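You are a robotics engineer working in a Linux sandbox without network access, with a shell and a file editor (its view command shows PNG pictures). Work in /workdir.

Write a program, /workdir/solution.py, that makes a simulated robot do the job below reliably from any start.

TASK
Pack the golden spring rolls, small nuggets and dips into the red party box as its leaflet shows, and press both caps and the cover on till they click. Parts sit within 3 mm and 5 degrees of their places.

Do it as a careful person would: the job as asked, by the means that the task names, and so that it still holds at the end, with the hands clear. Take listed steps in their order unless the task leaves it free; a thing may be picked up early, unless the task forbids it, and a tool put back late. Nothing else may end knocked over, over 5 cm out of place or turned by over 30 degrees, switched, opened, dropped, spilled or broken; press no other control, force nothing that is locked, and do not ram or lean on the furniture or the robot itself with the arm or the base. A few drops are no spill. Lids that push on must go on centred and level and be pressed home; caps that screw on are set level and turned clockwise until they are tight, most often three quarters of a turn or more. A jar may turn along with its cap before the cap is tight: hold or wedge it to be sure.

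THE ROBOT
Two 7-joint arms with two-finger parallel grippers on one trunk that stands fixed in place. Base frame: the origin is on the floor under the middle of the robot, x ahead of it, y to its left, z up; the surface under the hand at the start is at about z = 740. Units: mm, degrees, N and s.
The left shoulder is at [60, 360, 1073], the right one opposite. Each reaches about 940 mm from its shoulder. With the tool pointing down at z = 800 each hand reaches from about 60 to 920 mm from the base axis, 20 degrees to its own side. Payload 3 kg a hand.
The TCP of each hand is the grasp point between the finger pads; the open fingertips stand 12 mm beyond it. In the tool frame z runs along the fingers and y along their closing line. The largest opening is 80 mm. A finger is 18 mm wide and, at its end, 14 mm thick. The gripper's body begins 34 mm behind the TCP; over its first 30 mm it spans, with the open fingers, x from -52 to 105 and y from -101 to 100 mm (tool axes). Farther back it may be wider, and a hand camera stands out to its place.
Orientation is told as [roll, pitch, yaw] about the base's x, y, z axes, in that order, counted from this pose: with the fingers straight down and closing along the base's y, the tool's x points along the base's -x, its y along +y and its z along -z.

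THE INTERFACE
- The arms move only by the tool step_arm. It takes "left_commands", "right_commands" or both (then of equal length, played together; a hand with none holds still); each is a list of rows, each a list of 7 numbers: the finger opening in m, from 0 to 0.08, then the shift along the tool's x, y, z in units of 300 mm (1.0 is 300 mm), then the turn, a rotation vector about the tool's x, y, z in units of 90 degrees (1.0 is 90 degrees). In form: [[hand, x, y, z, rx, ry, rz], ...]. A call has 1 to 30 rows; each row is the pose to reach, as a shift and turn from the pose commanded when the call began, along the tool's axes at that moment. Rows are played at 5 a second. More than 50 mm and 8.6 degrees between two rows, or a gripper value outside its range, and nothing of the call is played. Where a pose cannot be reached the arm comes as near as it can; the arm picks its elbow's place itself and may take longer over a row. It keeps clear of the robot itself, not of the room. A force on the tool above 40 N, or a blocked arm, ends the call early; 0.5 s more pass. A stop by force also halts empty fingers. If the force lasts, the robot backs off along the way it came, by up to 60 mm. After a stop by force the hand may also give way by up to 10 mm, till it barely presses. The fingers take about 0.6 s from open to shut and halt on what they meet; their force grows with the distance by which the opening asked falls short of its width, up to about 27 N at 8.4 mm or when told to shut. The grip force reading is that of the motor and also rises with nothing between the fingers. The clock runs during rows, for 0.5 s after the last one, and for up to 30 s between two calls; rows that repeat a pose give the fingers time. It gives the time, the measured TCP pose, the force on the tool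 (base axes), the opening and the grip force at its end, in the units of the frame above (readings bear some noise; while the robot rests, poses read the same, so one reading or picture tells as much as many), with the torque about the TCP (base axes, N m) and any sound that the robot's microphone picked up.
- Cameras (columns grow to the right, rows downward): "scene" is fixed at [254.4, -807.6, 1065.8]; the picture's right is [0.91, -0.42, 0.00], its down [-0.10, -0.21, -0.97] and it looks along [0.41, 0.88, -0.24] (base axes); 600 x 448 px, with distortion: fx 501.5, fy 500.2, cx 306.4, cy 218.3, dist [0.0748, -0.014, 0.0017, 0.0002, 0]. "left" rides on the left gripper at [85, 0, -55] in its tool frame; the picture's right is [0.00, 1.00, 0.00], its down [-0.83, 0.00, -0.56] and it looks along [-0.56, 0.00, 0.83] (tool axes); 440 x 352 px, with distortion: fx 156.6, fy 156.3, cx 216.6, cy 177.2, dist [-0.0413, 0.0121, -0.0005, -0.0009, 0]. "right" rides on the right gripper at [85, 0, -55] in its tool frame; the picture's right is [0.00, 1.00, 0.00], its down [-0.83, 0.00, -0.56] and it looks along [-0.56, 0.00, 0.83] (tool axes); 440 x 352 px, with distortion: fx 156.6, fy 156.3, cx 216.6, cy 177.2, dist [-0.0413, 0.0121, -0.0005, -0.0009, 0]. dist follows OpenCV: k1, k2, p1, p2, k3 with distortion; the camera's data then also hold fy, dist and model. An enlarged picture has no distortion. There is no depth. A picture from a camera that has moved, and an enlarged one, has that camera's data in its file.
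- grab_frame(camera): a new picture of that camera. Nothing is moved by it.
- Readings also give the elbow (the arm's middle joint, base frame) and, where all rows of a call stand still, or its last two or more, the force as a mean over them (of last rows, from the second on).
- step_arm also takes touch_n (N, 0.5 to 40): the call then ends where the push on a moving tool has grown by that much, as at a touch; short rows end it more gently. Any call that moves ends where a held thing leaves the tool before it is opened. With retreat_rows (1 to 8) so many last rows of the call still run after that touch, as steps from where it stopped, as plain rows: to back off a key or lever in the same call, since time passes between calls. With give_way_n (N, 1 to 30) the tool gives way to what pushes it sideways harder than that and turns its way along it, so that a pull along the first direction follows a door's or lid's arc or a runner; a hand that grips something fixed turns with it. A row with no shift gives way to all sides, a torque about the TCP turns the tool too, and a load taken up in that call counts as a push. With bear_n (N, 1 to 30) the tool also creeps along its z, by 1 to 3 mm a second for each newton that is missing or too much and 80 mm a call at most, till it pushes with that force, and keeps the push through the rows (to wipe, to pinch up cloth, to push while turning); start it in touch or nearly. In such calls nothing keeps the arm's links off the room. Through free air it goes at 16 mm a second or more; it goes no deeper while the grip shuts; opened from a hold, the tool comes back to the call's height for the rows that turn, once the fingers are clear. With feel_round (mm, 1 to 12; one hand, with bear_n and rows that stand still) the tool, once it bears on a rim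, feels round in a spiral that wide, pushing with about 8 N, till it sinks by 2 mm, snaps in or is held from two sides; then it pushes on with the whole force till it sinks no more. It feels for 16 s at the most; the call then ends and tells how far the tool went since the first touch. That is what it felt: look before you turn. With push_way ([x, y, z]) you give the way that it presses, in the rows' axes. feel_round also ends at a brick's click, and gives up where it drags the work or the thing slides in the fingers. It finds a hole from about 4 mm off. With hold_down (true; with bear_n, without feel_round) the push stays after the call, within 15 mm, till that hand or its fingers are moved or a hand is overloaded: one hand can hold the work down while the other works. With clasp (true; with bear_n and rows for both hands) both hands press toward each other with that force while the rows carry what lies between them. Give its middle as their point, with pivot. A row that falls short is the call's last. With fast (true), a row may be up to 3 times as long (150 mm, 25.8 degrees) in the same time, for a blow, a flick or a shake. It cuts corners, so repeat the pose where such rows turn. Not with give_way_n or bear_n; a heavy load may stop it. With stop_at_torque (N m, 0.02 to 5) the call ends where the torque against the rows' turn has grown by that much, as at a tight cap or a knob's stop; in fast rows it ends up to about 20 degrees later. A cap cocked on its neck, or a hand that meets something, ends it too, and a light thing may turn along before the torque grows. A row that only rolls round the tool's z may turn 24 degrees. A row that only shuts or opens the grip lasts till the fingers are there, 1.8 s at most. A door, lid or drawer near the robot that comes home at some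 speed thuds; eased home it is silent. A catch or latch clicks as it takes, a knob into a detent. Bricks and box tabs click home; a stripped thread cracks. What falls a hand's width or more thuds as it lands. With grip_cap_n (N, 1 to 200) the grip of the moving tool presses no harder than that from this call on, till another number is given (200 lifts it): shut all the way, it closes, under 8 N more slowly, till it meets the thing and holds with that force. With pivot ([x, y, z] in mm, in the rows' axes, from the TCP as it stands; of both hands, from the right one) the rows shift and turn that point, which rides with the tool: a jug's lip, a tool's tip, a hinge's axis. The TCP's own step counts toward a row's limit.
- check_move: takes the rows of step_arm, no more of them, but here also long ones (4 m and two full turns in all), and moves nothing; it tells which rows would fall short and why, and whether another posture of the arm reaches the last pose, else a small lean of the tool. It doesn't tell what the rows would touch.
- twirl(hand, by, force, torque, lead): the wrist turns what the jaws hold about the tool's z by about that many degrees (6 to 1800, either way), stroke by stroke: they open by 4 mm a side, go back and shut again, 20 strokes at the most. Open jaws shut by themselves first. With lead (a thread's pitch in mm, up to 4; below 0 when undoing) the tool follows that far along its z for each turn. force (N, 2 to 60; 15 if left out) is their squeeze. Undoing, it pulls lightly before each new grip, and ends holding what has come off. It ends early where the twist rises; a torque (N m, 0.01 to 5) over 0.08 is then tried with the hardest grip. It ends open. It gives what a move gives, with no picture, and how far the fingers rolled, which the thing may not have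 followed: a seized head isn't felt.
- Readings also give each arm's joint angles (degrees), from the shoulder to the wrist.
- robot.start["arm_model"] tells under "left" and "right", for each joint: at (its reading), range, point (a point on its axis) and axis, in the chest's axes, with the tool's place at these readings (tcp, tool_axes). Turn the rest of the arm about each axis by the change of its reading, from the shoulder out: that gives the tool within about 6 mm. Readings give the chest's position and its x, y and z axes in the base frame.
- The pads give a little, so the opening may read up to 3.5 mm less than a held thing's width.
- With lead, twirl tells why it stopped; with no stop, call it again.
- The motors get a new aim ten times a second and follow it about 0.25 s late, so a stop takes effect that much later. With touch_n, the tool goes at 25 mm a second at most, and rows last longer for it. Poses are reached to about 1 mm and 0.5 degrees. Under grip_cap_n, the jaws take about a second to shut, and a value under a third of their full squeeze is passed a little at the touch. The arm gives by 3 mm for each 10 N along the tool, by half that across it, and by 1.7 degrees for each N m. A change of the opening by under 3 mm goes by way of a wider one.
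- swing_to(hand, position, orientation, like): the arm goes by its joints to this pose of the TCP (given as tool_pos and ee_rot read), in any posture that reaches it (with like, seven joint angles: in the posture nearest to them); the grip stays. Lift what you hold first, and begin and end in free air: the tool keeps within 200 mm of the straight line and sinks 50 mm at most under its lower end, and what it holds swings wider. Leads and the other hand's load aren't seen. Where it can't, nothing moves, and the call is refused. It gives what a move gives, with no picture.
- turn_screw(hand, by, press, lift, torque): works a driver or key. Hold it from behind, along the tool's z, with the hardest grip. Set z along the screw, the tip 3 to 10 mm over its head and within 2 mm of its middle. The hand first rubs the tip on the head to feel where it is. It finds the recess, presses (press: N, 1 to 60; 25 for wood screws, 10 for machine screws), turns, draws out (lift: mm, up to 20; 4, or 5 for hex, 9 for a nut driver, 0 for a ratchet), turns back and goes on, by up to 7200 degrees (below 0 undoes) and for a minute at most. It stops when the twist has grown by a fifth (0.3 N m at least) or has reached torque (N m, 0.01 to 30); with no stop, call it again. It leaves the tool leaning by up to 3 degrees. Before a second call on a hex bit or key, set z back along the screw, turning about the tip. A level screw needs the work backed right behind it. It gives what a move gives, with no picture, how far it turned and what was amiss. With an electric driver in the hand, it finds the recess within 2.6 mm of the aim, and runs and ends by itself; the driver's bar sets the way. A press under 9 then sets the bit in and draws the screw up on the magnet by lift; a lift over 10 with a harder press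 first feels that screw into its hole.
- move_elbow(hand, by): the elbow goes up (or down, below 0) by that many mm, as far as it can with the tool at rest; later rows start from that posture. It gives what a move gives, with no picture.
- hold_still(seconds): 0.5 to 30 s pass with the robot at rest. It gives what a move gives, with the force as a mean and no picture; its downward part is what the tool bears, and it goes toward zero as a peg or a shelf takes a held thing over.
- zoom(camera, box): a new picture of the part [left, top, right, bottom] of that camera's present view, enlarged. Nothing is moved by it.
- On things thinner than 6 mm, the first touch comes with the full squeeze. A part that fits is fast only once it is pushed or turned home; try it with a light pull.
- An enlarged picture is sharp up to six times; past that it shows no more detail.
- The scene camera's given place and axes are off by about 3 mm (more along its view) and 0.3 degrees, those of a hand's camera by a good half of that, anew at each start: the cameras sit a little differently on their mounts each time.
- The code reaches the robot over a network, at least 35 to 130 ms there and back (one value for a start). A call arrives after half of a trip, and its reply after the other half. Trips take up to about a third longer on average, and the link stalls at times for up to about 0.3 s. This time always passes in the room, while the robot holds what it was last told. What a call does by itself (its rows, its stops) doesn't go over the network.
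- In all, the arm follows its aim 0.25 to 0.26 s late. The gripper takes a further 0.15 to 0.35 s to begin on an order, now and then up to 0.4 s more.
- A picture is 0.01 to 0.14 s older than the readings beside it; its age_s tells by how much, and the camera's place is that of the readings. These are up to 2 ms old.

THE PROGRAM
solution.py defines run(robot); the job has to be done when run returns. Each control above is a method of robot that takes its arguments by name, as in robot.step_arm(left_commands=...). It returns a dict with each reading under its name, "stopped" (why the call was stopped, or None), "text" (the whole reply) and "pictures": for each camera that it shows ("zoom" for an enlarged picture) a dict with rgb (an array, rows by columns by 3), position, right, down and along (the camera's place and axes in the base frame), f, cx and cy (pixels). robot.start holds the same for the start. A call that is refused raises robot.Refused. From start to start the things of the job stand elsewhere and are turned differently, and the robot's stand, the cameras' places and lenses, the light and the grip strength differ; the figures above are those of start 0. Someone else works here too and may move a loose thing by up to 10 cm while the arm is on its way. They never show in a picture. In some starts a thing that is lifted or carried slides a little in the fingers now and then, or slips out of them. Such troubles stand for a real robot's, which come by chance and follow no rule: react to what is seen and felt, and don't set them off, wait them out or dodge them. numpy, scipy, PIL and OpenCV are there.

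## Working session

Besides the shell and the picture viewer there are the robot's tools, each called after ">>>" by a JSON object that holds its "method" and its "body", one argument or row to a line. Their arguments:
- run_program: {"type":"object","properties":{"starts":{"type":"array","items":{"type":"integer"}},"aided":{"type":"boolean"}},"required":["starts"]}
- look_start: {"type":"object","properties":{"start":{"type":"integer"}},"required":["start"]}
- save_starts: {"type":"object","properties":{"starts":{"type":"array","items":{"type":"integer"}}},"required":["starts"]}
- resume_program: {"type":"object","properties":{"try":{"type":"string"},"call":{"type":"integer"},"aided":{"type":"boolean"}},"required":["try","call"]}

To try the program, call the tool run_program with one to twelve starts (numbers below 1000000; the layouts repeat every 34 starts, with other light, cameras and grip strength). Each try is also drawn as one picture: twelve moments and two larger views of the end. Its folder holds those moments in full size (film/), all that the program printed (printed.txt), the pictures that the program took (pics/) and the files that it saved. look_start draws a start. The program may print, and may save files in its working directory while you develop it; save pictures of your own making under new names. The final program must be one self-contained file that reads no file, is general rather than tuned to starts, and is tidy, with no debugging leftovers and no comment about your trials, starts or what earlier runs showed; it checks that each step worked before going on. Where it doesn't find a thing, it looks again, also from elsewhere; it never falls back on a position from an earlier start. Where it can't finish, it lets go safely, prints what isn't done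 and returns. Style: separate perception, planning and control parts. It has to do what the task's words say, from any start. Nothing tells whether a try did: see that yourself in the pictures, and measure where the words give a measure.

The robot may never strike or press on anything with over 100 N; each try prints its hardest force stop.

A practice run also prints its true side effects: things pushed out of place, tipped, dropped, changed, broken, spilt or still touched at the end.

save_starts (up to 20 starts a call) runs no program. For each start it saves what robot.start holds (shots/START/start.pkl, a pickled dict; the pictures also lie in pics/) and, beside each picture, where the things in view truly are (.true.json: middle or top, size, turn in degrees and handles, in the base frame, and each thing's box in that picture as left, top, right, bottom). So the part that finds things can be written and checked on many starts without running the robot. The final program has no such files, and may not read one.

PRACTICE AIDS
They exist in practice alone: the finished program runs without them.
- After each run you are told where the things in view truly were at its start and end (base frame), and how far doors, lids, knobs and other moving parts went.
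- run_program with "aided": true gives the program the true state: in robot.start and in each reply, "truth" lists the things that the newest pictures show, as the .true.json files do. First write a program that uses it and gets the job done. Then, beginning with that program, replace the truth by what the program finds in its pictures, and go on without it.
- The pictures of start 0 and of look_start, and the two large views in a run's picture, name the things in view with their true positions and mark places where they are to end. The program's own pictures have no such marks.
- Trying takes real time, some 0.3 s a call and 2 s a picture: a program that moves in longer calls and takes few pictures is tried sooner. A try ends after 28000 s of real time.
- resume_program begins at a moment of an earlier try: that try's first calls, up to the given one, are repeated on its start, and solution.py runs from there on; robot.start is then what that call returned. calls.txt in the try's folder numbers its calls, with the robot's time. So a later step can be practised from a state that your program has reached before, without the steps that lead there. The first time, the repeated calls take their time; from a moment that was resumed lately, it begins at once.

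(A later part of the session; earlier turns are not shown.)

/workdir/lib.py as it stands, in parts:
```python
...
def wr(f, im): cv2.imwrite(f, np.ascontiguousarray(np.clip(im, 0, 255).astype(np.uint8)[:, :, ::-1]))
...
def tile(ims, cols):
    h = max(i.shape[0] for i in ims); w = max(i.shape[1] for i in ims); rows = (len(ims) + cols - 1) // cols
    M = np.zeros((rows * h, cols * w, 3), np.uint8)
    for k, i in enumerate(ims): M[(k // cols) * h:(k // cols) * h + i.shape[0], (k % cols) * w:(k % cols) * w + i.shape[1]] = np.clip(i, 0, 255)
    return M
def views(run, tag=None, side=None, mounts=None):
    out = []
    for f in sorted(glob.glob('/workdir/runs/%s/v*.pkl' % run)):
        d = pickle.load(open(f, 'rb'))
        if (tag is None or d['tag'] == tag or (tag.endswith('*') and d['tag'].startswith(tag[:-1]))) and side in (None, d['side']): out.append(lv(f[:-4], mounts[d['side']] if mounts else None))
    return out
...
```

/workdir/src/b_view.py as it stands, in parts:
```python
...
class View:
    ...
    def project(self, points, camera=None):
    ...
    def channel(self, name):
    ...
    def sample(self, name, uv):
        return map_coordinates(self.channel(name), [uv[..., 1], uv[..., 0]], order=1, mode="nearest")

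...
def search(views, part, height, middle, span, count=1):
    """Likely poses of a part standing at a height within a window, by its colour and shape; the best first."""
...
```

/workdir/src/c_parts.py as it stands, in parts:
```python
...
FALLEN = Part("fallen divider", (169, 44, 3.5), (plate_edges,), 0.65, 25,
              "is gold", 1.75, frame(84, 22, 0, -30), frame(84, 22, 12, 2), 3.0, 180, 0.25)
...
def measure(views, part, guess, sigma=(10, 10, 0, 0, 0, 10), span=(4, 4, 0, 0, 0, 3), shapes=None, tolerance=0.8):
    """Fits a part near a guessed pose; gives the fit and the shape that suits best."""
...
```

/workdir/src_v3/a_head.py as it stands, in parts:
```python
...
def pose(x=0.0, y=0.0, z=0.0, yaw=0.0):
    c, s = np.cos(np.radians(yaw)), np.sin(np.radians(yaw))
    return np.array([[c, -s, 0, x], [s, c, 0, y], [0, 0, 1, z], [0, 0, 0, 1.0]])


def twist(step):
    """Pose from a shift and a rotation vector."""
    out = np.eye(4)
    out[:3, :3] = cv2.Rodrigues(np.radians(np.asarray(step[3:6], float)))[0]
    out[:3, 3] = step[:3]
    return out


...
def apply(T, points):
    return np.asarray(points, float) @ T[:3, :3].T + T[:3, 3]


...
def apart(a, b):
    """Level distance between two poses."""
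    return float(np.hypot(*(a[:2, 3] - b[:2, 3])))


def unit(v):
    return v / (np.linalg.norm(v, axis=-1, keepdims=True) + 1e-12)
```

```bash
cd /workdir && cat > t26.py <<'E'
from lib import *
import time
from multiprocessing import Pool
def sis(views, part, start, spread, rounds, n, keep, shrink):
    x, y = np.meshgrid(*(np.linspace(-half, half, k) for half,k in zip(np.array(part.size[:2]) / 2 + 12,(33,17))))
    on, off = part.on(abs(x), abs(y)), part.off(abs(x), abs(y))
    points = np.stack([x, y, 0 * x + part.face], -1)[on | off]
    weight = (on / on.sum() - off / off.sum())[on | off]
    random = np.random.default_rng(0)
    for k in range(rounds):
        steps = random.normal(0, np.array(spread) * shrink ** k, (n, 6))
        world = np.stack([apply(start @ twist(step), points) for step in steps])
        score = sum(view.sample(part.colour, view.project(world)) @ weight for view in views)
        start = start @ twist(steps[score.argsort()[-keep:]].mean(0))
    return start, score.max()/3
def job(a):
    run,i=a
    vs=views(os.path.basename(run),'fallen')[i:i+3]; mid=np.mean([v.eye[:2] for v in vs],0)
    T=[t for t in vs[-1].d['truth'] if 'divider' in t['name'] and 'stand' not in t['name'] and 12<t['tilt']<170]
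    if not T: return ''
    c=np.array(T[0]['centre']); S=[s.pose for v in vs for s in search([v],FALLEN,765,mid,np.array([170,170]),2) if apart(s.pose,pose(*c))<60]
    out='%s t%d '%(run[-7:],T[0]['tilt'])
    for cfg in ((30,150,8,0.9),(40,150,10,0.93)):
        out+=' |'
        for s in S:
            p,sc=sis(vs,FALLEN,s,(12,12,12,30,12,12),*cfg)
            f,_=measure(vs,FALLEN,p,(5,)*6,None,tolerance=1.5); out+=' %.0f/%.2f/%.2f'%(np.linalg.norm(f.pose[:3,3]-c),sc,f.support)
    return out
J=[(run,i) for run in sorted(glob.glob('runs/029*')+glob.glob('runs/030*')) for i in range(0,min(len(views(os.path.basename(run),'fallen')),12),3)]
with Pool(os.cpu_count()) as P:
    for o in P.map(job,J):
        if o: print(o)
E
nproc; time OMP_NUM_THREADS=1 python3 t26.py
```

```text
2
start34 t90  | 1/85.52/0.89 1/85.46/0.89 1/85.46/0.89 | 1/85.29/0.89 1/85.40/0.89 1/85.26/0.89
start34 t90  | 1/87.20/0.75 1/87.22/0.75 1/87.22/0.75 | 1/87.07/0.75 1/87.07/0.75 1/87.09/0.75
start34 t90  | 1/86.73/0.79 1/86.76/0.79 1/86.77/0.79 | 1/86.62/0.79 1/86.60/0.79 1/86.59/0.79
start34 t90  | 1/87.27/0.79 1/87.27/0.79 1/87.26/0.79 | 1/87.17/0.79 1/87.15/0.79 1/87.14/0.79
start37 t64  | 1/77.59/0.66 11/78.50/0.45 22/79.50/0.50 | 11/78.35/0.44 21/79.35/0.48 1/77.51/0.66
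start37 t64  | |
start37 t64  | |
start43 t91  | 2/94.00/0.96 2/94.02/0.96 2/94.04/0.96 | 2/93.93/0.96 2/93.88/0.96 2/93.93/0.96
start49 t88  | 0/85.87/0.89 0/85.94/0.89 0/85.90/0.89 | 0/85.84/0.89 0/85.88/0.89 0/86.05/0.89
start49 t88  | 1/85.99/0.91 1/85.96/0.91 1/85.98/0.91 | 1/85.72/0.91 1/85.79/0.91 1/85.69/0.91
start49 t90  | 1/92.80/0.86 1/92.81/0.86 1/92.70/0.86 | 1/92.48/0.86 1/92.66/0.86 1/92.49/0.86
start50 t90  | 1/88.06/0.96 1/88.08/0.96 1/88.08/0.96 | 1/87.94/0.96 1/87.95/0.96 1/87.88/0.96
start50 t90  | 1/88.71/0.93 1/88.76/0.93 1/88.84/0.93 | 1/88.61/0.93 1/88.56/0.93 1/88.59/0.93
start50 t90  | 2/87.93/0.96 2/87.92/0.96 2/87.92/0.96 | 2/87.75/0.96 2/87.82/0.96 2/87.81/0.96
start50 t90  | 1/86.36/0.97 1/86.34/0.97 1/86.36/0.97 | 1/86.20/0.97 1/86.18/0.97 1/86.21/0.97
start35 t87  | 1/91.88/0.95 1/91.88/0.95 1/91.90/0.95 | 1/91.70/0.95 1/91.70/0.95 1/91.76/0.95
start35 t89  | 2/94.05/0.88 2/94.05/0.88 2/94.08/0.88 | 2/93.96/0.88 2/93.98/0.88 2/93.95/0.88
start35 t89  | 1/92.97/0.91 1/92.97/0.91 1/92.98/0.91 | 1/92.80/0.91 1/92.84/0.91 1/92.85/0.91
start35 t90  | 1/84.92/1.00 1/84.93/1.00 1/84.91/1.00 | 1/84.80/1.00 1/84.80/1.00 1/84.79/1.00
start41 t91  | 2/93.80/0.94 2/93.81/0.94 2/93.83/0.94 | 2/93.73/0.94 2/93.68/0.94 2/93.66/0.94
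start41 t91  | 1/91.46/0.88 1/91.42/0.88 1/91.51/0.88 | 1/91.24/0.88 1/91.25/0.88 1/91.22/0.88
start41 t90  | 1/91.19/0.90 1/91.24/0.90 1/91.22/0.90 | 1/91.16/0.90 1/91.10/0.90 1/91.10/0.90
start41 t87  | 2/89.53/0.91 2/89.51/0.91 2/89.50/0.91 | 2/89.36/0.91 2/89.38/0.91 2/89.39/0.91
start44 t90  | 1/93.85/0.97 1/93.88/0.97 1/93.80/0.97 | 1/93.71/0.97 1/93.63/0.97 1/93.74/0.97
start44 t90  | 1/94.79/0.93 1/94.76/0.93 1/94.80/0.93 | 1/94.75/0.93 1/94.76/0.93 1/94.74/0.93
start44 t162  | 5/48.95/0.39 13/49.13/0.49 | 13/49.32/0.49 9/49.23/0.41
start44 t162  | 11/50.34/0.54 4/49.66/0.45 | 11/50.39/0.54 12/48.31/0.46
start49 t44  | 2/87.45/0.90 2/87.45/0.90 2/87.54/0.90 | 2/87.32/0.90 2/87.32/0.90 2/87.37/0.90
start50 t90  | 2/88.07/0.96 2/88.07/0.96 2/88.04/0.96 | 2/87.98/0.96 2/87.99/0.96 2/87.98/0.96
start50 t162  | 4/50.65/0.41 4/50.60/0.39 | 4/50.65/0.40 4/50.62/0.40
start50 t161  | 11/47.60/0.46 4/48.92/0.36 | 15/50.20/0.51 14/49.81/0.50
start50 t159  | 12/49.97/0.48 12/50.37/0.48 | 9/49.01/0.46 12/50.23/0.49
start52 t87  | 3/97.31/0.99 3/97.39/0.99 3/97.23/0.99 | 3/97.13/0.99 3/97.04/0.99 3/97.09/0.99
start52 t162  | 4/44.35/0.42 6/43.91/0.44 | 12/43.85/0.53 5/44.35/0.42
start52 t161  | 4/48.92/0.41 2/48.93/0.42 | 12/49.42/0.49 12/49.30/0.49
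start52 t161  | 12/50.62/0.52 12/49.82/0.50 | 12/50.48/0.50 12/50.15/0.49
real	3m8.651s
user	5m2.363s
sys	0m33.171s
```

```bash
cd /workdir && cat > t25.py <<'E'
from lib import *
ims=[]
for run,i in (('030_start50',3),('030_start52',3)):
    vs=views(run,'fallen')[i:i+3]
    c=np.array([t for t in vs[-1].d['truth'] if 'divider' in t['name'] and 150<t['tilt']<170][0]['centre'],float)
    for v in vs:
        u=v.project(c).astype(int); x0,y0=max(u[0]-50,0),max(u[1]-80,0)
        up=lambda a: cv2.resize(a,None,fx=2.5,fy=2.5,interpolation=cv2.INTER_CUBIC)[int(y0*2.5):int(y0*2.5)+400,int(x0*2.5):int(x0*2.5)+250]
        ims+=[up(v.raw),np.dstack([up(v.channel('is gold')*2.5)]*3)]
wr('viz/a.png',tile(ims,6))
E
python3 t25.py
```

```text
(no output)
```

View /workdir/viz/a.png

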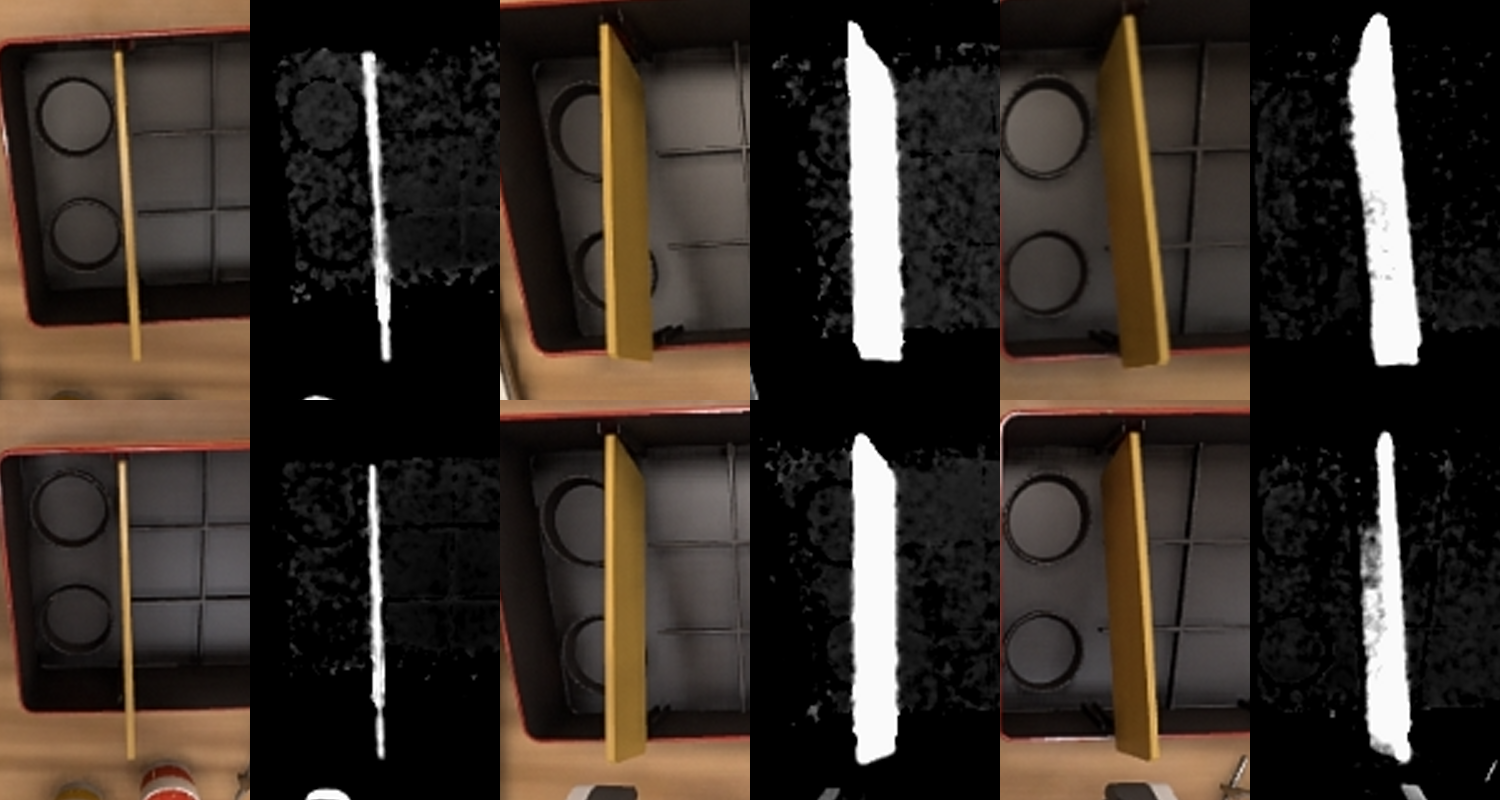

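```bash
cd /workdir && cat > t26.py <<'E'
from lib import *
from multiprocessing import Pool
def sis(views, part, start, spread):
    x, y = np.meshgrid(*(np.linspace(-side / 2, side / 2, 14) for side in part.size[:2]))
    points = np.stack([x, y, 0 * x + part.face], -1).reshape(-1, 3)
    random = np.random.default_rng(0)
    for width in np.geomspace(1, 0.04, 30):
        steps = random.normal(0, width * np.array(spread), (150, 6))
        poses = np.stack([start @ twist(step) for step in steps])
        world = np.stack([apply(T, points) for T in poses])
        score = sum((view.sample(part.colour, view.project(world)).mean(1) - 50) * abs((unit(view.eye - poses[:, :3, 3]) * poses[:, :3, 2]).sum(1)) for view in views)
        start = start @ twist(steps[score.argsort()[-8:]].mean(0))
    return start
def job(a):
    run,i=a
    vs=views(os.path.basename(run),'fallen')[i:i+3]; mid=np.mean([v.eye[:2] for v in vs],0)
    T=[t for t in vs[-1].d['truth'] if 'divider' in t['name'] and 'stand' not in t['name']]
    out='%s t%s '%(run[-11:],[t['tilt'] for t in T])
    for s in [s.pose for v in vs for s in search([v],FALLEN,765,mid,np.array([170,170]),2)]:
        p=sis(vs,FALLEN,s,(12,12,12,30,12,12))
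        f,_=measure(vs,FALLEN,p,(5,)*6,None,tolerance=1.5)
        t=min(T,key=lambda t:np.linalg.norm(f.pose[:3,3]-t['centre']))
        if f.support>0.55: out+=' t%d:%.0f/%.2f%s'%(t['tilt'],np.linalg.norm(f.pose[:3,3]-t['centre']),f.support,'!'*(f.spread.max()>0.8))
    return out
J=[(run,i) for run in sorted(glob.glob('runs/029*')+glob.glob('runs/030*')) for i in range(0,min(len(views(os.path.basename(run),'fallen')),12),3)]
with Pool(2) as P:
    for o in P.map(job,J):
        if o: print(o)
E
time OMP_NUM_THREADS=1 python3 t26.py
```

```text
multiprocessing.pool.RemoteTraceback: 
"""
Traceback (most recent call last):
  File "/workdir/t26.py", line 23, in job
    if f.support>0.55: out+=' t%d:%.0f/%.2f%s'%(t['tilt'],np.linalg.norm(f.pose[:3,3]-t['centre']),f.support,'!'*(f.spread.max()>0.8))
                                                                                                             ~~~^^~~~~~~~~~~~~~~~~~~~
TypeError: can't multiply sequence by non-int of type 'numpy.bool'
"""

The above exception was the direct cause of the following exception:

Traceback (most recent call last):
  File "/workdir/t26.py", line 27, in <module>
    for o in P.map(job,J):
             ~~~~~^^^^^^^
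TypeError: can't multiply sequence by non-int of type 'numpy.bool'

real	0m13.127s
user	0m20.458s
sys	0m0.648s
```

```bash
cd /workdir && sed -i "s/'!'\*(f.spread.max()>0.8)/'!'*int(f.spread.max()>0.8)/" t26.py && time OMP_NUM_THREADS=1 python3 t26.py
```

```text
029_start34 t[90, 0]  t90:1/0.89 t90:193/0.70! t90:1/0.89 t90:1/0.89 t90:2/0.88
029_start34 t[90, 0]  t90:1/0.75 t90:1/0.75 t90:1/0.75 t90:1/0.75 t90:1/0.75
029_start34 t[90, 0]  t90:1/0.79 t90:1/0.79 t90:1/0.79 t90:1/0.79 t90:1/0.79
029_start34 t[90, 0]  t90:1/0.79 t90:1/0.79 t90:1/0.79 t90:1/0.79 t90:1/0.79
029_start37 t[0, 0]  t0:3/0.91 t0:3/0.91
029_start37 t[64, 0]  t0:4/0.92
029_start37 t[64, 0] 
029_start37 t[64, 17]  t17:2/0.90 t17:2/0.90
029_start43 t[0, 91]  t91:2/0.96 t91:2/0.96 t91:2/0.96
029_start43 t[9, 0]  t9:3/0.82 t9:3/0.82
029_start46 t[9, 0] 
029_start46 t[0, 0]  t0:4/0.87 t0:4/0.87 t0:4/0.84 t0:4/0.84
029_start49 t[88, 0]  t88:0/0.89 t88:0/0.89 t88:0/0.89
029_start49 t[88, 0]  t88:1/0.91 t88:1/0.91 t88:1/0.91
029_start49 t[180, 90]  t180:3/0.92 t90:1/0.86 t90:1/0.86 t180:3/0.92 t90:1/0.86 t180:3/0.92
029_start50 t[0, 90]  t90:1/0.96 t90:1/0.96 t90:1/0.96
029_start50 t[0, 90]  t90:1/0.93 t90:1/0.93 t90:1/0.93
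029_start50 t[0, 90]  t90:2/0.96 t90:2/0.96 t90:2/0.96
029_start50 t[90, 163]  t90:1/0.97 t163:3/0.83 t90:1/0.97 t163:3/0.85 t90:1/0.97
030_start35 t[0, 87]  t87:1/0.95 t87:1/0.95 t87:1/0.95
030_start35 t[89, 0]  t89:2/0.88 t0:36/0.63 t89:2/0.88 t0:36/0.63 t89:2/0.88 t0:36/0.63
030_start35 t[89, 0]  t89:1/0.91 t89:1/0.91 t0:3/0.93 t89:1/0.91
030_start35 t[90, 0]  t90:1/1.00 t90:1/1.00 t90:1/1.00
030_start38 t[0, 0]  t0:4/0.72
030_start41 t[0, 91]  t91:2/0.94 t91:2/0.94 t91:2/0.94 t91:12/0.74
030_start41 t[0, 91]  t91:1/0.88 t0:11/0.72 t91:1/0.88 t91:1/0.88 t0:4/0.75
030_start41 t[0, 90]  t90:1/0.90 t0:10/0.72 t90:1/0.90 t90:1/0.90 t0:4/0.74
030_start41 t[87, 0]  t87:2/0.91 t0:3/0.89 t0:37/0.60 t87:2/0.91 t87:2/0.91
030_start44 t[0, 90]  t90:1/0.98 t90:1/0.97 t90:1/0.97
030_start44 t[90, 0]  t90:1/0.92 t90:1/0.92 t0:4/0.93 t90:1/0.92
030_start44 t[162, 0]  t0:3/0.88 t0:3/0.88 t162:3/0.90 t162:3/0.90
030_start44 t[162, 0]  t0:2/0.84 t0:39/0.62 t162:2/0.96 t162:2/0.96
030_start49 t[0, 0]  t0:3/0.56 t0:3/0.56
030_start49 t[44, 0]  t44:2/0.90 t44:2/0.90 t0:30/0.76 t44:2/0.90
030_start50 t[0, 90]  t90:2/0.96 t90:2/0.96 t90:2/0.96
030_start50 t[0, 162]  t162:3/0.96 t162:3/0.96
030_start50 t[0, 161]  t161:2/0.91 t161:2/0.91
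030_start50 t[0, 159]  t159:222/0.60 t159:2/0.85 t159:2/0.85
030_start52 t[0, 87]  t87:3/0.99 t87:3/0.99 t87:3/0.99
030_start52 t[0, 162]  t162:3/0.94
030_start52 t[0, 161]  t161:242/0.61! t161:1/0.93 t161:1/0.93
030_start52 t[0, 161]  t161:257/0.60! t161:2/0.97 t161:2/0.97
real	1m33.193s
user	2m41.969s
sys	0m1.466s
```

```bash
cd /workdir && cat mk.sh && wc -l src/*.py && cat src/a_head.py src/b_view.py
```

```text
#!/bin/bash
# ./mk.sh          final build;   ./mk.sh dev [more]   with the development hooks
cd /workdir
if [ $# = 0 ]; then cat src/[a-h]_*.py | grep -v '# DEV$' > solution.py
else cat src/[a-h]_*.py > solution.py; for f in "$@"; do cat src/$f.py >> solution.py; done; fi
python3 -m py_compile solution.py
   79 src/a_head.py
  283 src/b_view.py
  229 src/c_parts.py
   35 src/col1.py
   46 src/dev.py
  218 src/e_plan.py
   73 src/exp1.py
   44 src/exp2.py
   18 src/exp3.py
  148 src/f_hand.py
  211 src/g_scout.py
  300 src/h_pack.py
    1 src/x_cfg.py
   28 src/x_drop.py
   19 src/x_open.py
   12 src/x_res.py
   22 src/x_roll.py
 1766 total
"""Packs the party box as its leaflet shows: dividers, rack, rolls, nuggets, dips, caps, cover.

Lengths are in mm, angles in degrees, forces in N. Poses are 4 x 4 matrices in the base frame.
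"""
from collections import namedtuple
from functools import partial
from itertools import product

import cv2
import numpy as np
from scipy.ndimage import map_coordinates
from scipy.spatial.transform import Rotation

# =====================================================================================
# Geometry
# =====================================================================================

TABLE = 740.0
TIP = 12.0  # the fingertips stand this far beyond the TCP


def pose(x=0.0, y=0.0, z=0.0, yaw=0.0):
    c, s = np.cos(np.radians(yaw)), np.sin(np.radians(yaw))
    return np.array([[c, -s, 0, x], [s, c, 0, y], [0, 0, 1, z], [0, 0, 0, 1.0]])


def twist(step):
    """Pose from a shift and a rotation vector."""
    out = np.eye(4)
    out[:3, :3] = cv2.Rodrigues(np.radians(np.asarray(step[3:6], float)))[0]
    out[:3, 3] = step[:3]
    return out


def untwist(T):
    return np.r_[T[:3, 3], Rotation.from_matrix(T[:3, :3]).as_rotvec(degrees=True)]


inv = np.linalg.inv
DOWN = np.diag([-1.0, 1.0, -1.0, 1.0])  # the tool's axes when the fingers point down


def tool_at(x, y, z, yaw=0.0, pitch=0.0, roll=0.0):
    """Tool pose with the fingers down; at yaw 0 the camera is on the robot's side."""
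    return pose(x, y, z, yaw) @ twist([0, 0, 0, 0, pitch, 0]) @ twist([0, 0, 0, roll, 0, 0]) @ DOWN


def apply(T, points):
    return np.asarray(points, float) @ T[:3, :3].T + T[:3, 3]


def wrap(angle, period=360.0):
    return (angle + period / 2) % period - period / 2


def yaw_of(T):
    """Heading of a part, taken from its y axis; it holds for a tool pointing down, too."""
    return float(np.degrees(np.arctan2(-T[0, 1], T[1, 1])))


def shifted(T, dx=0.0, dy=0.0, dz=0.0):
    return pose(dx, dy, dz) @ T


def at_height(T, z):
    return shifted(T, dz=z - T[2, 3])


def raised(T, z):
    return at_height(T, max(T[2, 3], z))


def apart(a, b):
    """Level distance between two poses."""
    return float(np.hypot(*(a[:2, 3] - b[:2, 3])))


def unit(v):
    return v / (np.linalg.norm(v, axis=-1, keepdims=True) + 1e-12)


# =====================================================================================
# Perception: pictures, search and edge fitting
# =====================================================================================

MOUNT = np.array([[0, -0.8272, -0.5619, 85], [1, 0, 0, 0], [0, -0.5619, 0.8272, -55], [0, 0, 0, 1.0]])
BLACK_LEVEL = 14.0  # with this added, ratios of sRGB values do not depend on the exposure


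def ramp(value, zero, one):
    return np.clip((value - zero) / (one - zero), 0, 1)


# Channels of the balanced colours r, g, b, in which the table's wood reads 1 : 0.77 : 0.55.
BRIGHTNESS = {
    "red": lambda r, g, b: r,
    "green": lambda r, g, b: g,
    "blue": lambda r, g, b: b,
    "warm": lambda r, g, b: 1.5 * (r - 1.2 * b),
    "leafy": lambda r, g, b: 2 * (g - r),
    "ruddy": lambda r, g, b: r - 2 * g + b,
}
# Channels of u = log(r / g), v = log(g / b) and the log brightness, all counted from the wood's.
HUES = {
    "gilt": lambda u, v, light: 2 * (v - 2 * u) + light,
    "pale": lambda u, v, light: -2 * (u + v),
    "is black": lambda u, v, light: ramp(v, -0.06, -0.16) * ramp(light, 0.0, -0.3),
    "is red": lambda u, v, light: ramp(u - 0.5 * v, 0.1, 0.3),
    "is gold": lambda u, v, light: ramp(v - 2 * u + 0.3 * np.maximum(light, 0), 0.08, 0.22) * ramp(u, -0.25, -0.15),
    "is steel": lambda u, v, light: ramp(u + v, -0.06, -0.25),
    "is food": lambda u, v, light: ramp(u + v, 0.1, 0.24) * ramp(u - v, 0.15, 0.0) * ramp(v - 4 * u, 0.5, 0.3),
    "is mustard": lambda u, v, light: ramp(v, 0.3, 0.55) * ramp(u, 0.25, 0.12),
    "is chili": lambda u, v, light: ramp(u, 0.25, 0.5),
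    "is green": lambda u, v, light: ramp(u, -0.33, -0.48),
}


def white_balance(rgb):
    """Gains that take a camera's colour cast out, from a picture in which wood prevails."""
    r, g, b = cv2.split(np.asarray(rgb, np.float32)[:len(rgb) * 2 // 3] + BLACK_LEVEL)
    wood = (r > 1.1 * g) & (g > 1.2 * b)
    return np.array([1.3 * np.median((g / r)[wood]), 1, np.median((g / b)[wood]) / 1.4], np.float32)


class View:
    """A picture of a hand camera with the tool pose at which it was taken."""

    def __init__(self, picture, tool, mount, gap, balance):
        self.rgb = (np.asarray(picture["rgb"], np.float32) + BLACK_LEVEL) * balance
        self.f = np.array([picture["f"], picture.get("fy", picture["f"])])
        self.centre = np.array([picture["cx"], picture["cy"]]) - 0.5
        self.dist = picture.get("dist")
        self.tool, self.gap = tool, gap
        self.set_mount(mount)
        self.channels = {}

    def set_mount(self, mount):
        self.camera = self.tool @ mount
        self.eye = self.camera[:3, 3]

    def project(self, points, camera=None):
        camera = self.camera if camera is None else camera
        local = (np.asarray(points, float) - camera[:3, 3]) @ camera[:3, :3]
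        depth = np.maximum(local[..., 2], 1e-3)
        x, y = np.clip(local[..., 0] / depth, -3, 3), np.clip(local[..., 1] / depth, -3, 3)
        if self.dist is not None:
            k1, k2, p1, p2, k3 = self.dist
            r2 = x * x + y * y
            gain = 1 + r2 * (k1 + r2 * (k2 + r2 * k3))
            x, y = (x * gain + 2 * p1 * x * y + p2 * (r2 + 2 * x * x),
                    y * gain + p1 * (r2 + 2 * y * y) + 2 * p2 * x * y)
        return np.stack([x, y], -1) * self.f + self.centre

    def scale(self, points):
        """Pixels per mm at these points."""
        return self.f[0] / np.maximum((points - self.eye) @ self.camera[:3, 2], 20)

    def channel(self, name):
        if name not in self.channels:
            r, g, b = cv2.split(cv2.GaussianBlur(self.rgb, (0, 0), 0.6))
            if name in BRIGHTNESS:
                self.channels[name] = BRIGHTNESS[name](r, g, b)
            else:
                u, v = np.log(r / g / 1.3), np.log(g / b / 1.4)
                wood = (abs(u) < 0.06) & (abs(v) < 0.1)
                level = np.median(g[wood]) if wood.mean() > 0.05 else 170.0
                self.channels[name] = (100 * HUES[name](u, v, np.log(g / level))).astype(np.float32)
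        return self.channels[name]

    def sample(self, name, uv):
        return map_coordinates(self.channel(name), [uv[..., 1], uv[..., 0]], order=1, mode="nearest")

    def sees(self, points):
        """Which points lie in the picture and are not hidden by the hand's own body or fingers."""
        uv = self.project(points)
        height, width = self.rgb.shape[:2]
        inside = (uv > 2).all(-1) & (uv[..., 0] < width - 3) & (uv[..., 1] < height - 3)
        to_tool = inv(self.tool)
        eye = apply(to_tool, self.eye)
        ray = apply(to_tool, points) - eye
        inside &= ray[..., 2] > -0.27 * ray[..., 0]
        for face in (12.0, 0.0, -12.0):
            share = (face - eye[0]) / np.minimum(ray[..., 0], -1e-6)
            side = abs(eye[1] + share * ray[..., 1]) - self.gap / 2
            z = eye[2] + share * ray[..., 2]
            thick = np.interp(z, [-22, -5, 0], [28, 18, 16.5])
            hollow = np.interp(z, [-22, -7, -6], [8, 5, -1.5])
            inside &= ~((share < 1) & (z < TIP + 1.5) & (side > hollow) & (side < thick))
        return inside


Sighting = namedtuple("Sighting", "score pose")


def colour_map(views, colour, ground):
    """How much of a colour lies at each ground point, each taken from the nearest view that shows it."""
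    value, nearest = np.zeros(ground.shape[:2], np.float32), np.full(ground.shape[:2], np.inf)
    for view in views:
        distance = np.where(view.sees(ground), np.linalg.norm(ground - view.eye, axis=-1), np.inf)
        better = distance < nearest
        value[better], nearest[better] = view.sample(colour, view.project(ground[better])) / 100, distance[better]
    return value


def search(views, part, height, middle, span, count=1):
    """Likely poses of a part standing at a height within a window, by its colour and shape; the best first."""
    grain, radius = part.grain, part.size[0] / 2 + 14
    steps = [np.arange(m - s - radius, m + s + radius, grain) for m, s in zip(middle, span)]
    ground = np.stack([*np.meshgrid(*steps), np.full((len(steps[1]), len(steps[0])), height + part.face)], -1)
    colour = colour_map(views, part.colour, ground)
    side = np.arange(-int(radius / grain), int(radius / grain) + 1) * grain
    x, y = np.meshgrid(side, side)
    best, turn = np.zeros(colour.shape), np.zeros(colour.shape)
    for yaw in np.arange(-90, 90, np.degrees(1.5 * grain / radius)) if part.period else [0.0]:
        c, s = np.cos(np.radians(yaw)), np.sin(np.radians(yaw))
        on, off = (test(abs(c * x + s * y), abs(c * y - s * x)) for test in (part.on, part.off))
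        score = cv2.filter2D(colour, -1, (on / on.sum() - off / off.sum()).astype(np.float32))
        turn[score > best] = yaw
        best = np.maximum(best, score)
    best[(abs(ground[..., :2] - middle) > span).any(-1)] = 0
    found = []
    while len(found) < count and best.max() > part.likeness:
        k = np.unravel_index(best.argmax(), best.shape)
        found.append(Sighting(best[k], pose(*ground[k][:2], height, turn[k])))
        local = abs(apply(inv(found[-1].pose), ground))
        best[(local[..., 0] < part.size[0] * 0.7) & (local[..., 1] < max(part.size[1] * 0.8, 14))] = 0
    return found


def search_in_space(views, part, start, spread):
    """The pose, free in all six ways, at which a flat part best covers its colour in several views.

    Random poses are drawn about a start, then again and again about the best of them.
    """
    x, y = np.meshgrid(*(np.linspace(-half, half, 25) for half in np.array(part.size[:2]) / 2 + 12))
    on, off = part.on(abs(x), abs(y)), part.off(abs(x), abs(y))
    points = np.stack([x, y, 0 * x + part.face], -1)[on | off]
    weight = (on / on.sum() - off / off.sum())[on | off]
    random, mean, spread = np.random.default_rng(0), np.zeros(6), np.array(spread, float)
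    for _ in range(25):
        steps = random.normal(mean, spread, (200, 6))
        world = np.stack([apply(start @ twist(step), points) for step in steps])
        score = sum(view.sample(part.colour, view.project(world)) @ weight for view in views)
        best = steps[score.argsort()[-25:]]
        mean, spread = best.mean(0), 0.3 * spread + 0.8 * best.std(0)
    return start @ twist(mean)


# Points on a part's edge, the edge's direction there, and the side on which a channel is higher.
Edge = namedtuple("Edge", "points along high channel")
Fit = namedtuple("Fit", "pose support spread")


def edge_in(view, edge, T):
    """The points of an edge that show: in the part, in pixels, and with their normals in the picture."""
    world = apply(T, edge.points)
    keep = view.sees(world)
    world = world[keep]
    uv = view.project(world)
    along = unit(view.project(world + 0.3 * edge.along[keep] @ T[:3, :3].T) - uv)
    normal = np.stack([along[:, 1], -along[:, 0]], 1)
    across = ((view.project(world + 0.3 * edge.high[keep] @ T[:3, :3].T) - uv) * normal).sum(1)
    return edge.points[keep], uv, normal * np.where(across < 0, -1, 1)[:, None]


def find_edge(view, edge, T, reach):
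    """Searches across a projected edge; gives the points that show, their pixels, normals and strength."""
    points, uv, normal = edge_in(view, edge, T)
    scale = view.scale(apply(T, points))
    span = np.maximum(reach * scale, 1.5)
    steps = np.arange(-span.max(initial=2) - 2, span.max(initial=2) + 2.01, 0.5)
    profile = view.sample(edge.channel, uv[:, None] + steps[None, :, None] * normal[:, None])
    slope, steps = profile[:, 2:] - profile[:, :-2], steps[1:-1]
    nearness = np.where(abs(steps) <= span[:, None], 1 - 0.4 * (steps / span[:, None]) ** 2, 0)
    best = (slope * nearness).argmax(1)
    strength = slope[np.arange(len(best)), best]
    weight = np.clip(slope - 0.6 * strength[:, None], 0, None) * (abs(steps - steps[best][:, None]) < 2.1)
    offset = (weight * steps).sum(1) / (weight.sum(1) + 1e-9)
    return points, uv + offset[:, None] * normal, normal / scale[:, None], strength


def find_edges(view, edges, T, reach):
    """Clear edge points of a part in one view, and the number of points that were looked for."""
    found = [find_edge(view, edge, T, reach) for edge in edges]
    clear = [f[3] > max(3.0, 0.25 * np.percentile(f[3], 75)) if len(f[3]) else np.zeros(0, bool) for f in found]
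    points, pixels, normals = (np.concatenate([f[k][c] for f, c in zip(found, clear)]) for k in range(3))
    return points, pixels, normals, sum(len(c) for c in clear)


def scan(view, edges, start, span, step=1.5):
    """Tries a grid of poses about a start, within a span for each freedom; gives the one that suits the edges best."""
    lever = max(np.linalg.norm(edge.points[:, :2], axis=1).max(initial=1) for edge in edges)
    steps = [step] * 3 + [np.degrees(step / lever)] * 3
    axes = [np.linspace(-s, s, 2 * int(np.ceil(s / d)) + 1) for s, d in zip(span, steps)]
    shifts, turns = (np.stack(np.meshgrid(*a), -1).reshape(-1, 3) for a in (axes[:3], axes[3:]))
    score = np.zeros((len(turns), len(shifts)))
    blur = max(0.4 * step * view.scale(start[:3, 3]), 0.5)
    slopes = {name: np.stack(np.gradient(cv2.GaussianBlur(view.channel(name), (0, 0), blur))[::-1], -1) * blur
              for name in {edge.channel for edge in edges}}
    limit = np.array(view.rgb.shape[1::-1]) - 1
    for edge in edges:
        points, _, normal = edge_in(view, edge, start)
        for k, turn in enumerate(turns):
            moved = apply(twist([0, 0, 0, *turn]), points) + shifts[:, None]
            uv = np.clip(np.rint(view.project(apply(start, moved))), 0, limit).astype(int)
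            slope = slopes[edge.channel][uv[..., 1], uv[..., 0]]
            score[k] += ((slope * normal).sum(-1) / (np.linalg.norm(slope, axis=-1) + 10)).sum(1)
    k, j = np.unravel_index(score.argmax(), score.shape)
    return np.r_[shifts[j], turns[k]]


def solve(residuals, x, sigma, scale):
    """Robust Gauss-Newton with a prior of the given widths about zero; gives x and its uncertainty."""
    x, free = x.copy(), np.flatnonzero(sigma)
    prior = (0.6 / sigma[free]) ** 2
    for _ in range(5):
        r = residuals(x)
        J = np.stack([(residuals(x + 0.02 * np.eye(len(x))[k]) - r) / 0.02 for k in free], 1)
        weighted = J / (1 + (r / scale) ** 2)[:, None]
        H = weighted.T @ J + np.diag(prior)
        x[free] -= np.linalg.solve(H, weighted.T @ r + prior * x[free])
    spread = np.zeros(len(x))
    spread[free] = 0.6 * np.sqrt(np.diag(inv(H)))
    return x, spread


def fit_edges(views, edges_of, start, sigma, span=None, tolerance=0.8):
    """Moves a model, within the freedoms that sigma leaves, onto the edges in the pictures."""
    x, sigma = np.zeros(6), np.array(sigma, float)
    if span is not None:
        x = scan(views[0], edges_of(apply(inv(start), views[0].eye)), start, span)
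    for reach in (2.5, 2.0, 1.5):
        T = start @ twist(x)
        found = [find_edges(view, edges_of(apply(inv(T), view.eye)), T, reach * tolerance / 0.8) for view in views]

        def residuals(x):
            T = start @ twist(x)
            return np.concatenate([((view.project(apply(T, points)) - pixels) * normals).sum(1)
                                   for view, (points, pixels, normals, _) in zip(views, found)])

        x, spread = solve(residuals, x, sigma, 0.4 * reach * tolerance)
    support = (abs(residuals(x)) < tolerance).sum() / max(sum(f[3] for f in found), 20)
    return Fit(start @ twist(x), support, spread)


def calibrate(views, box):
    """Finds how a camera sits on its hand, from views of the box taken at different headings."""
    x = np.zeros(12)
    sigma = np.array([20, 20, 0.1, 0, 0, 10, 2, 2, 4, 0.25, 0.25, 0.25])
    for reach in (9, 5, 2.5, 1.5):
        for view in views:
            view.set_mount(MOUNT @ twist(x[6:]))
        found = [find_edges(view, box_edges(None), box @ twist(x), reach) for view in views]

        def residuals(x):
            T, mount = box @ twist(x), MOUNT @ twist(x[6:])
            return np.concatenate([((view.project(apply(T, points), view.tool @ mount) - pixels) * normals).sum(1)
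                                   for view, (points, pixels, normals, _) in zip(views, found)])

        x, spread = solve(residuals, x, sigma, max(0.25 * reach, 0.4))
    support = (abs(residuals(x)) < 0.8).sum() / max(sum(f[3] for f in found), 20)
    return MOUNT @ twist(x[6:]), Fit(box @ twist(x), support, spread[:6])
```

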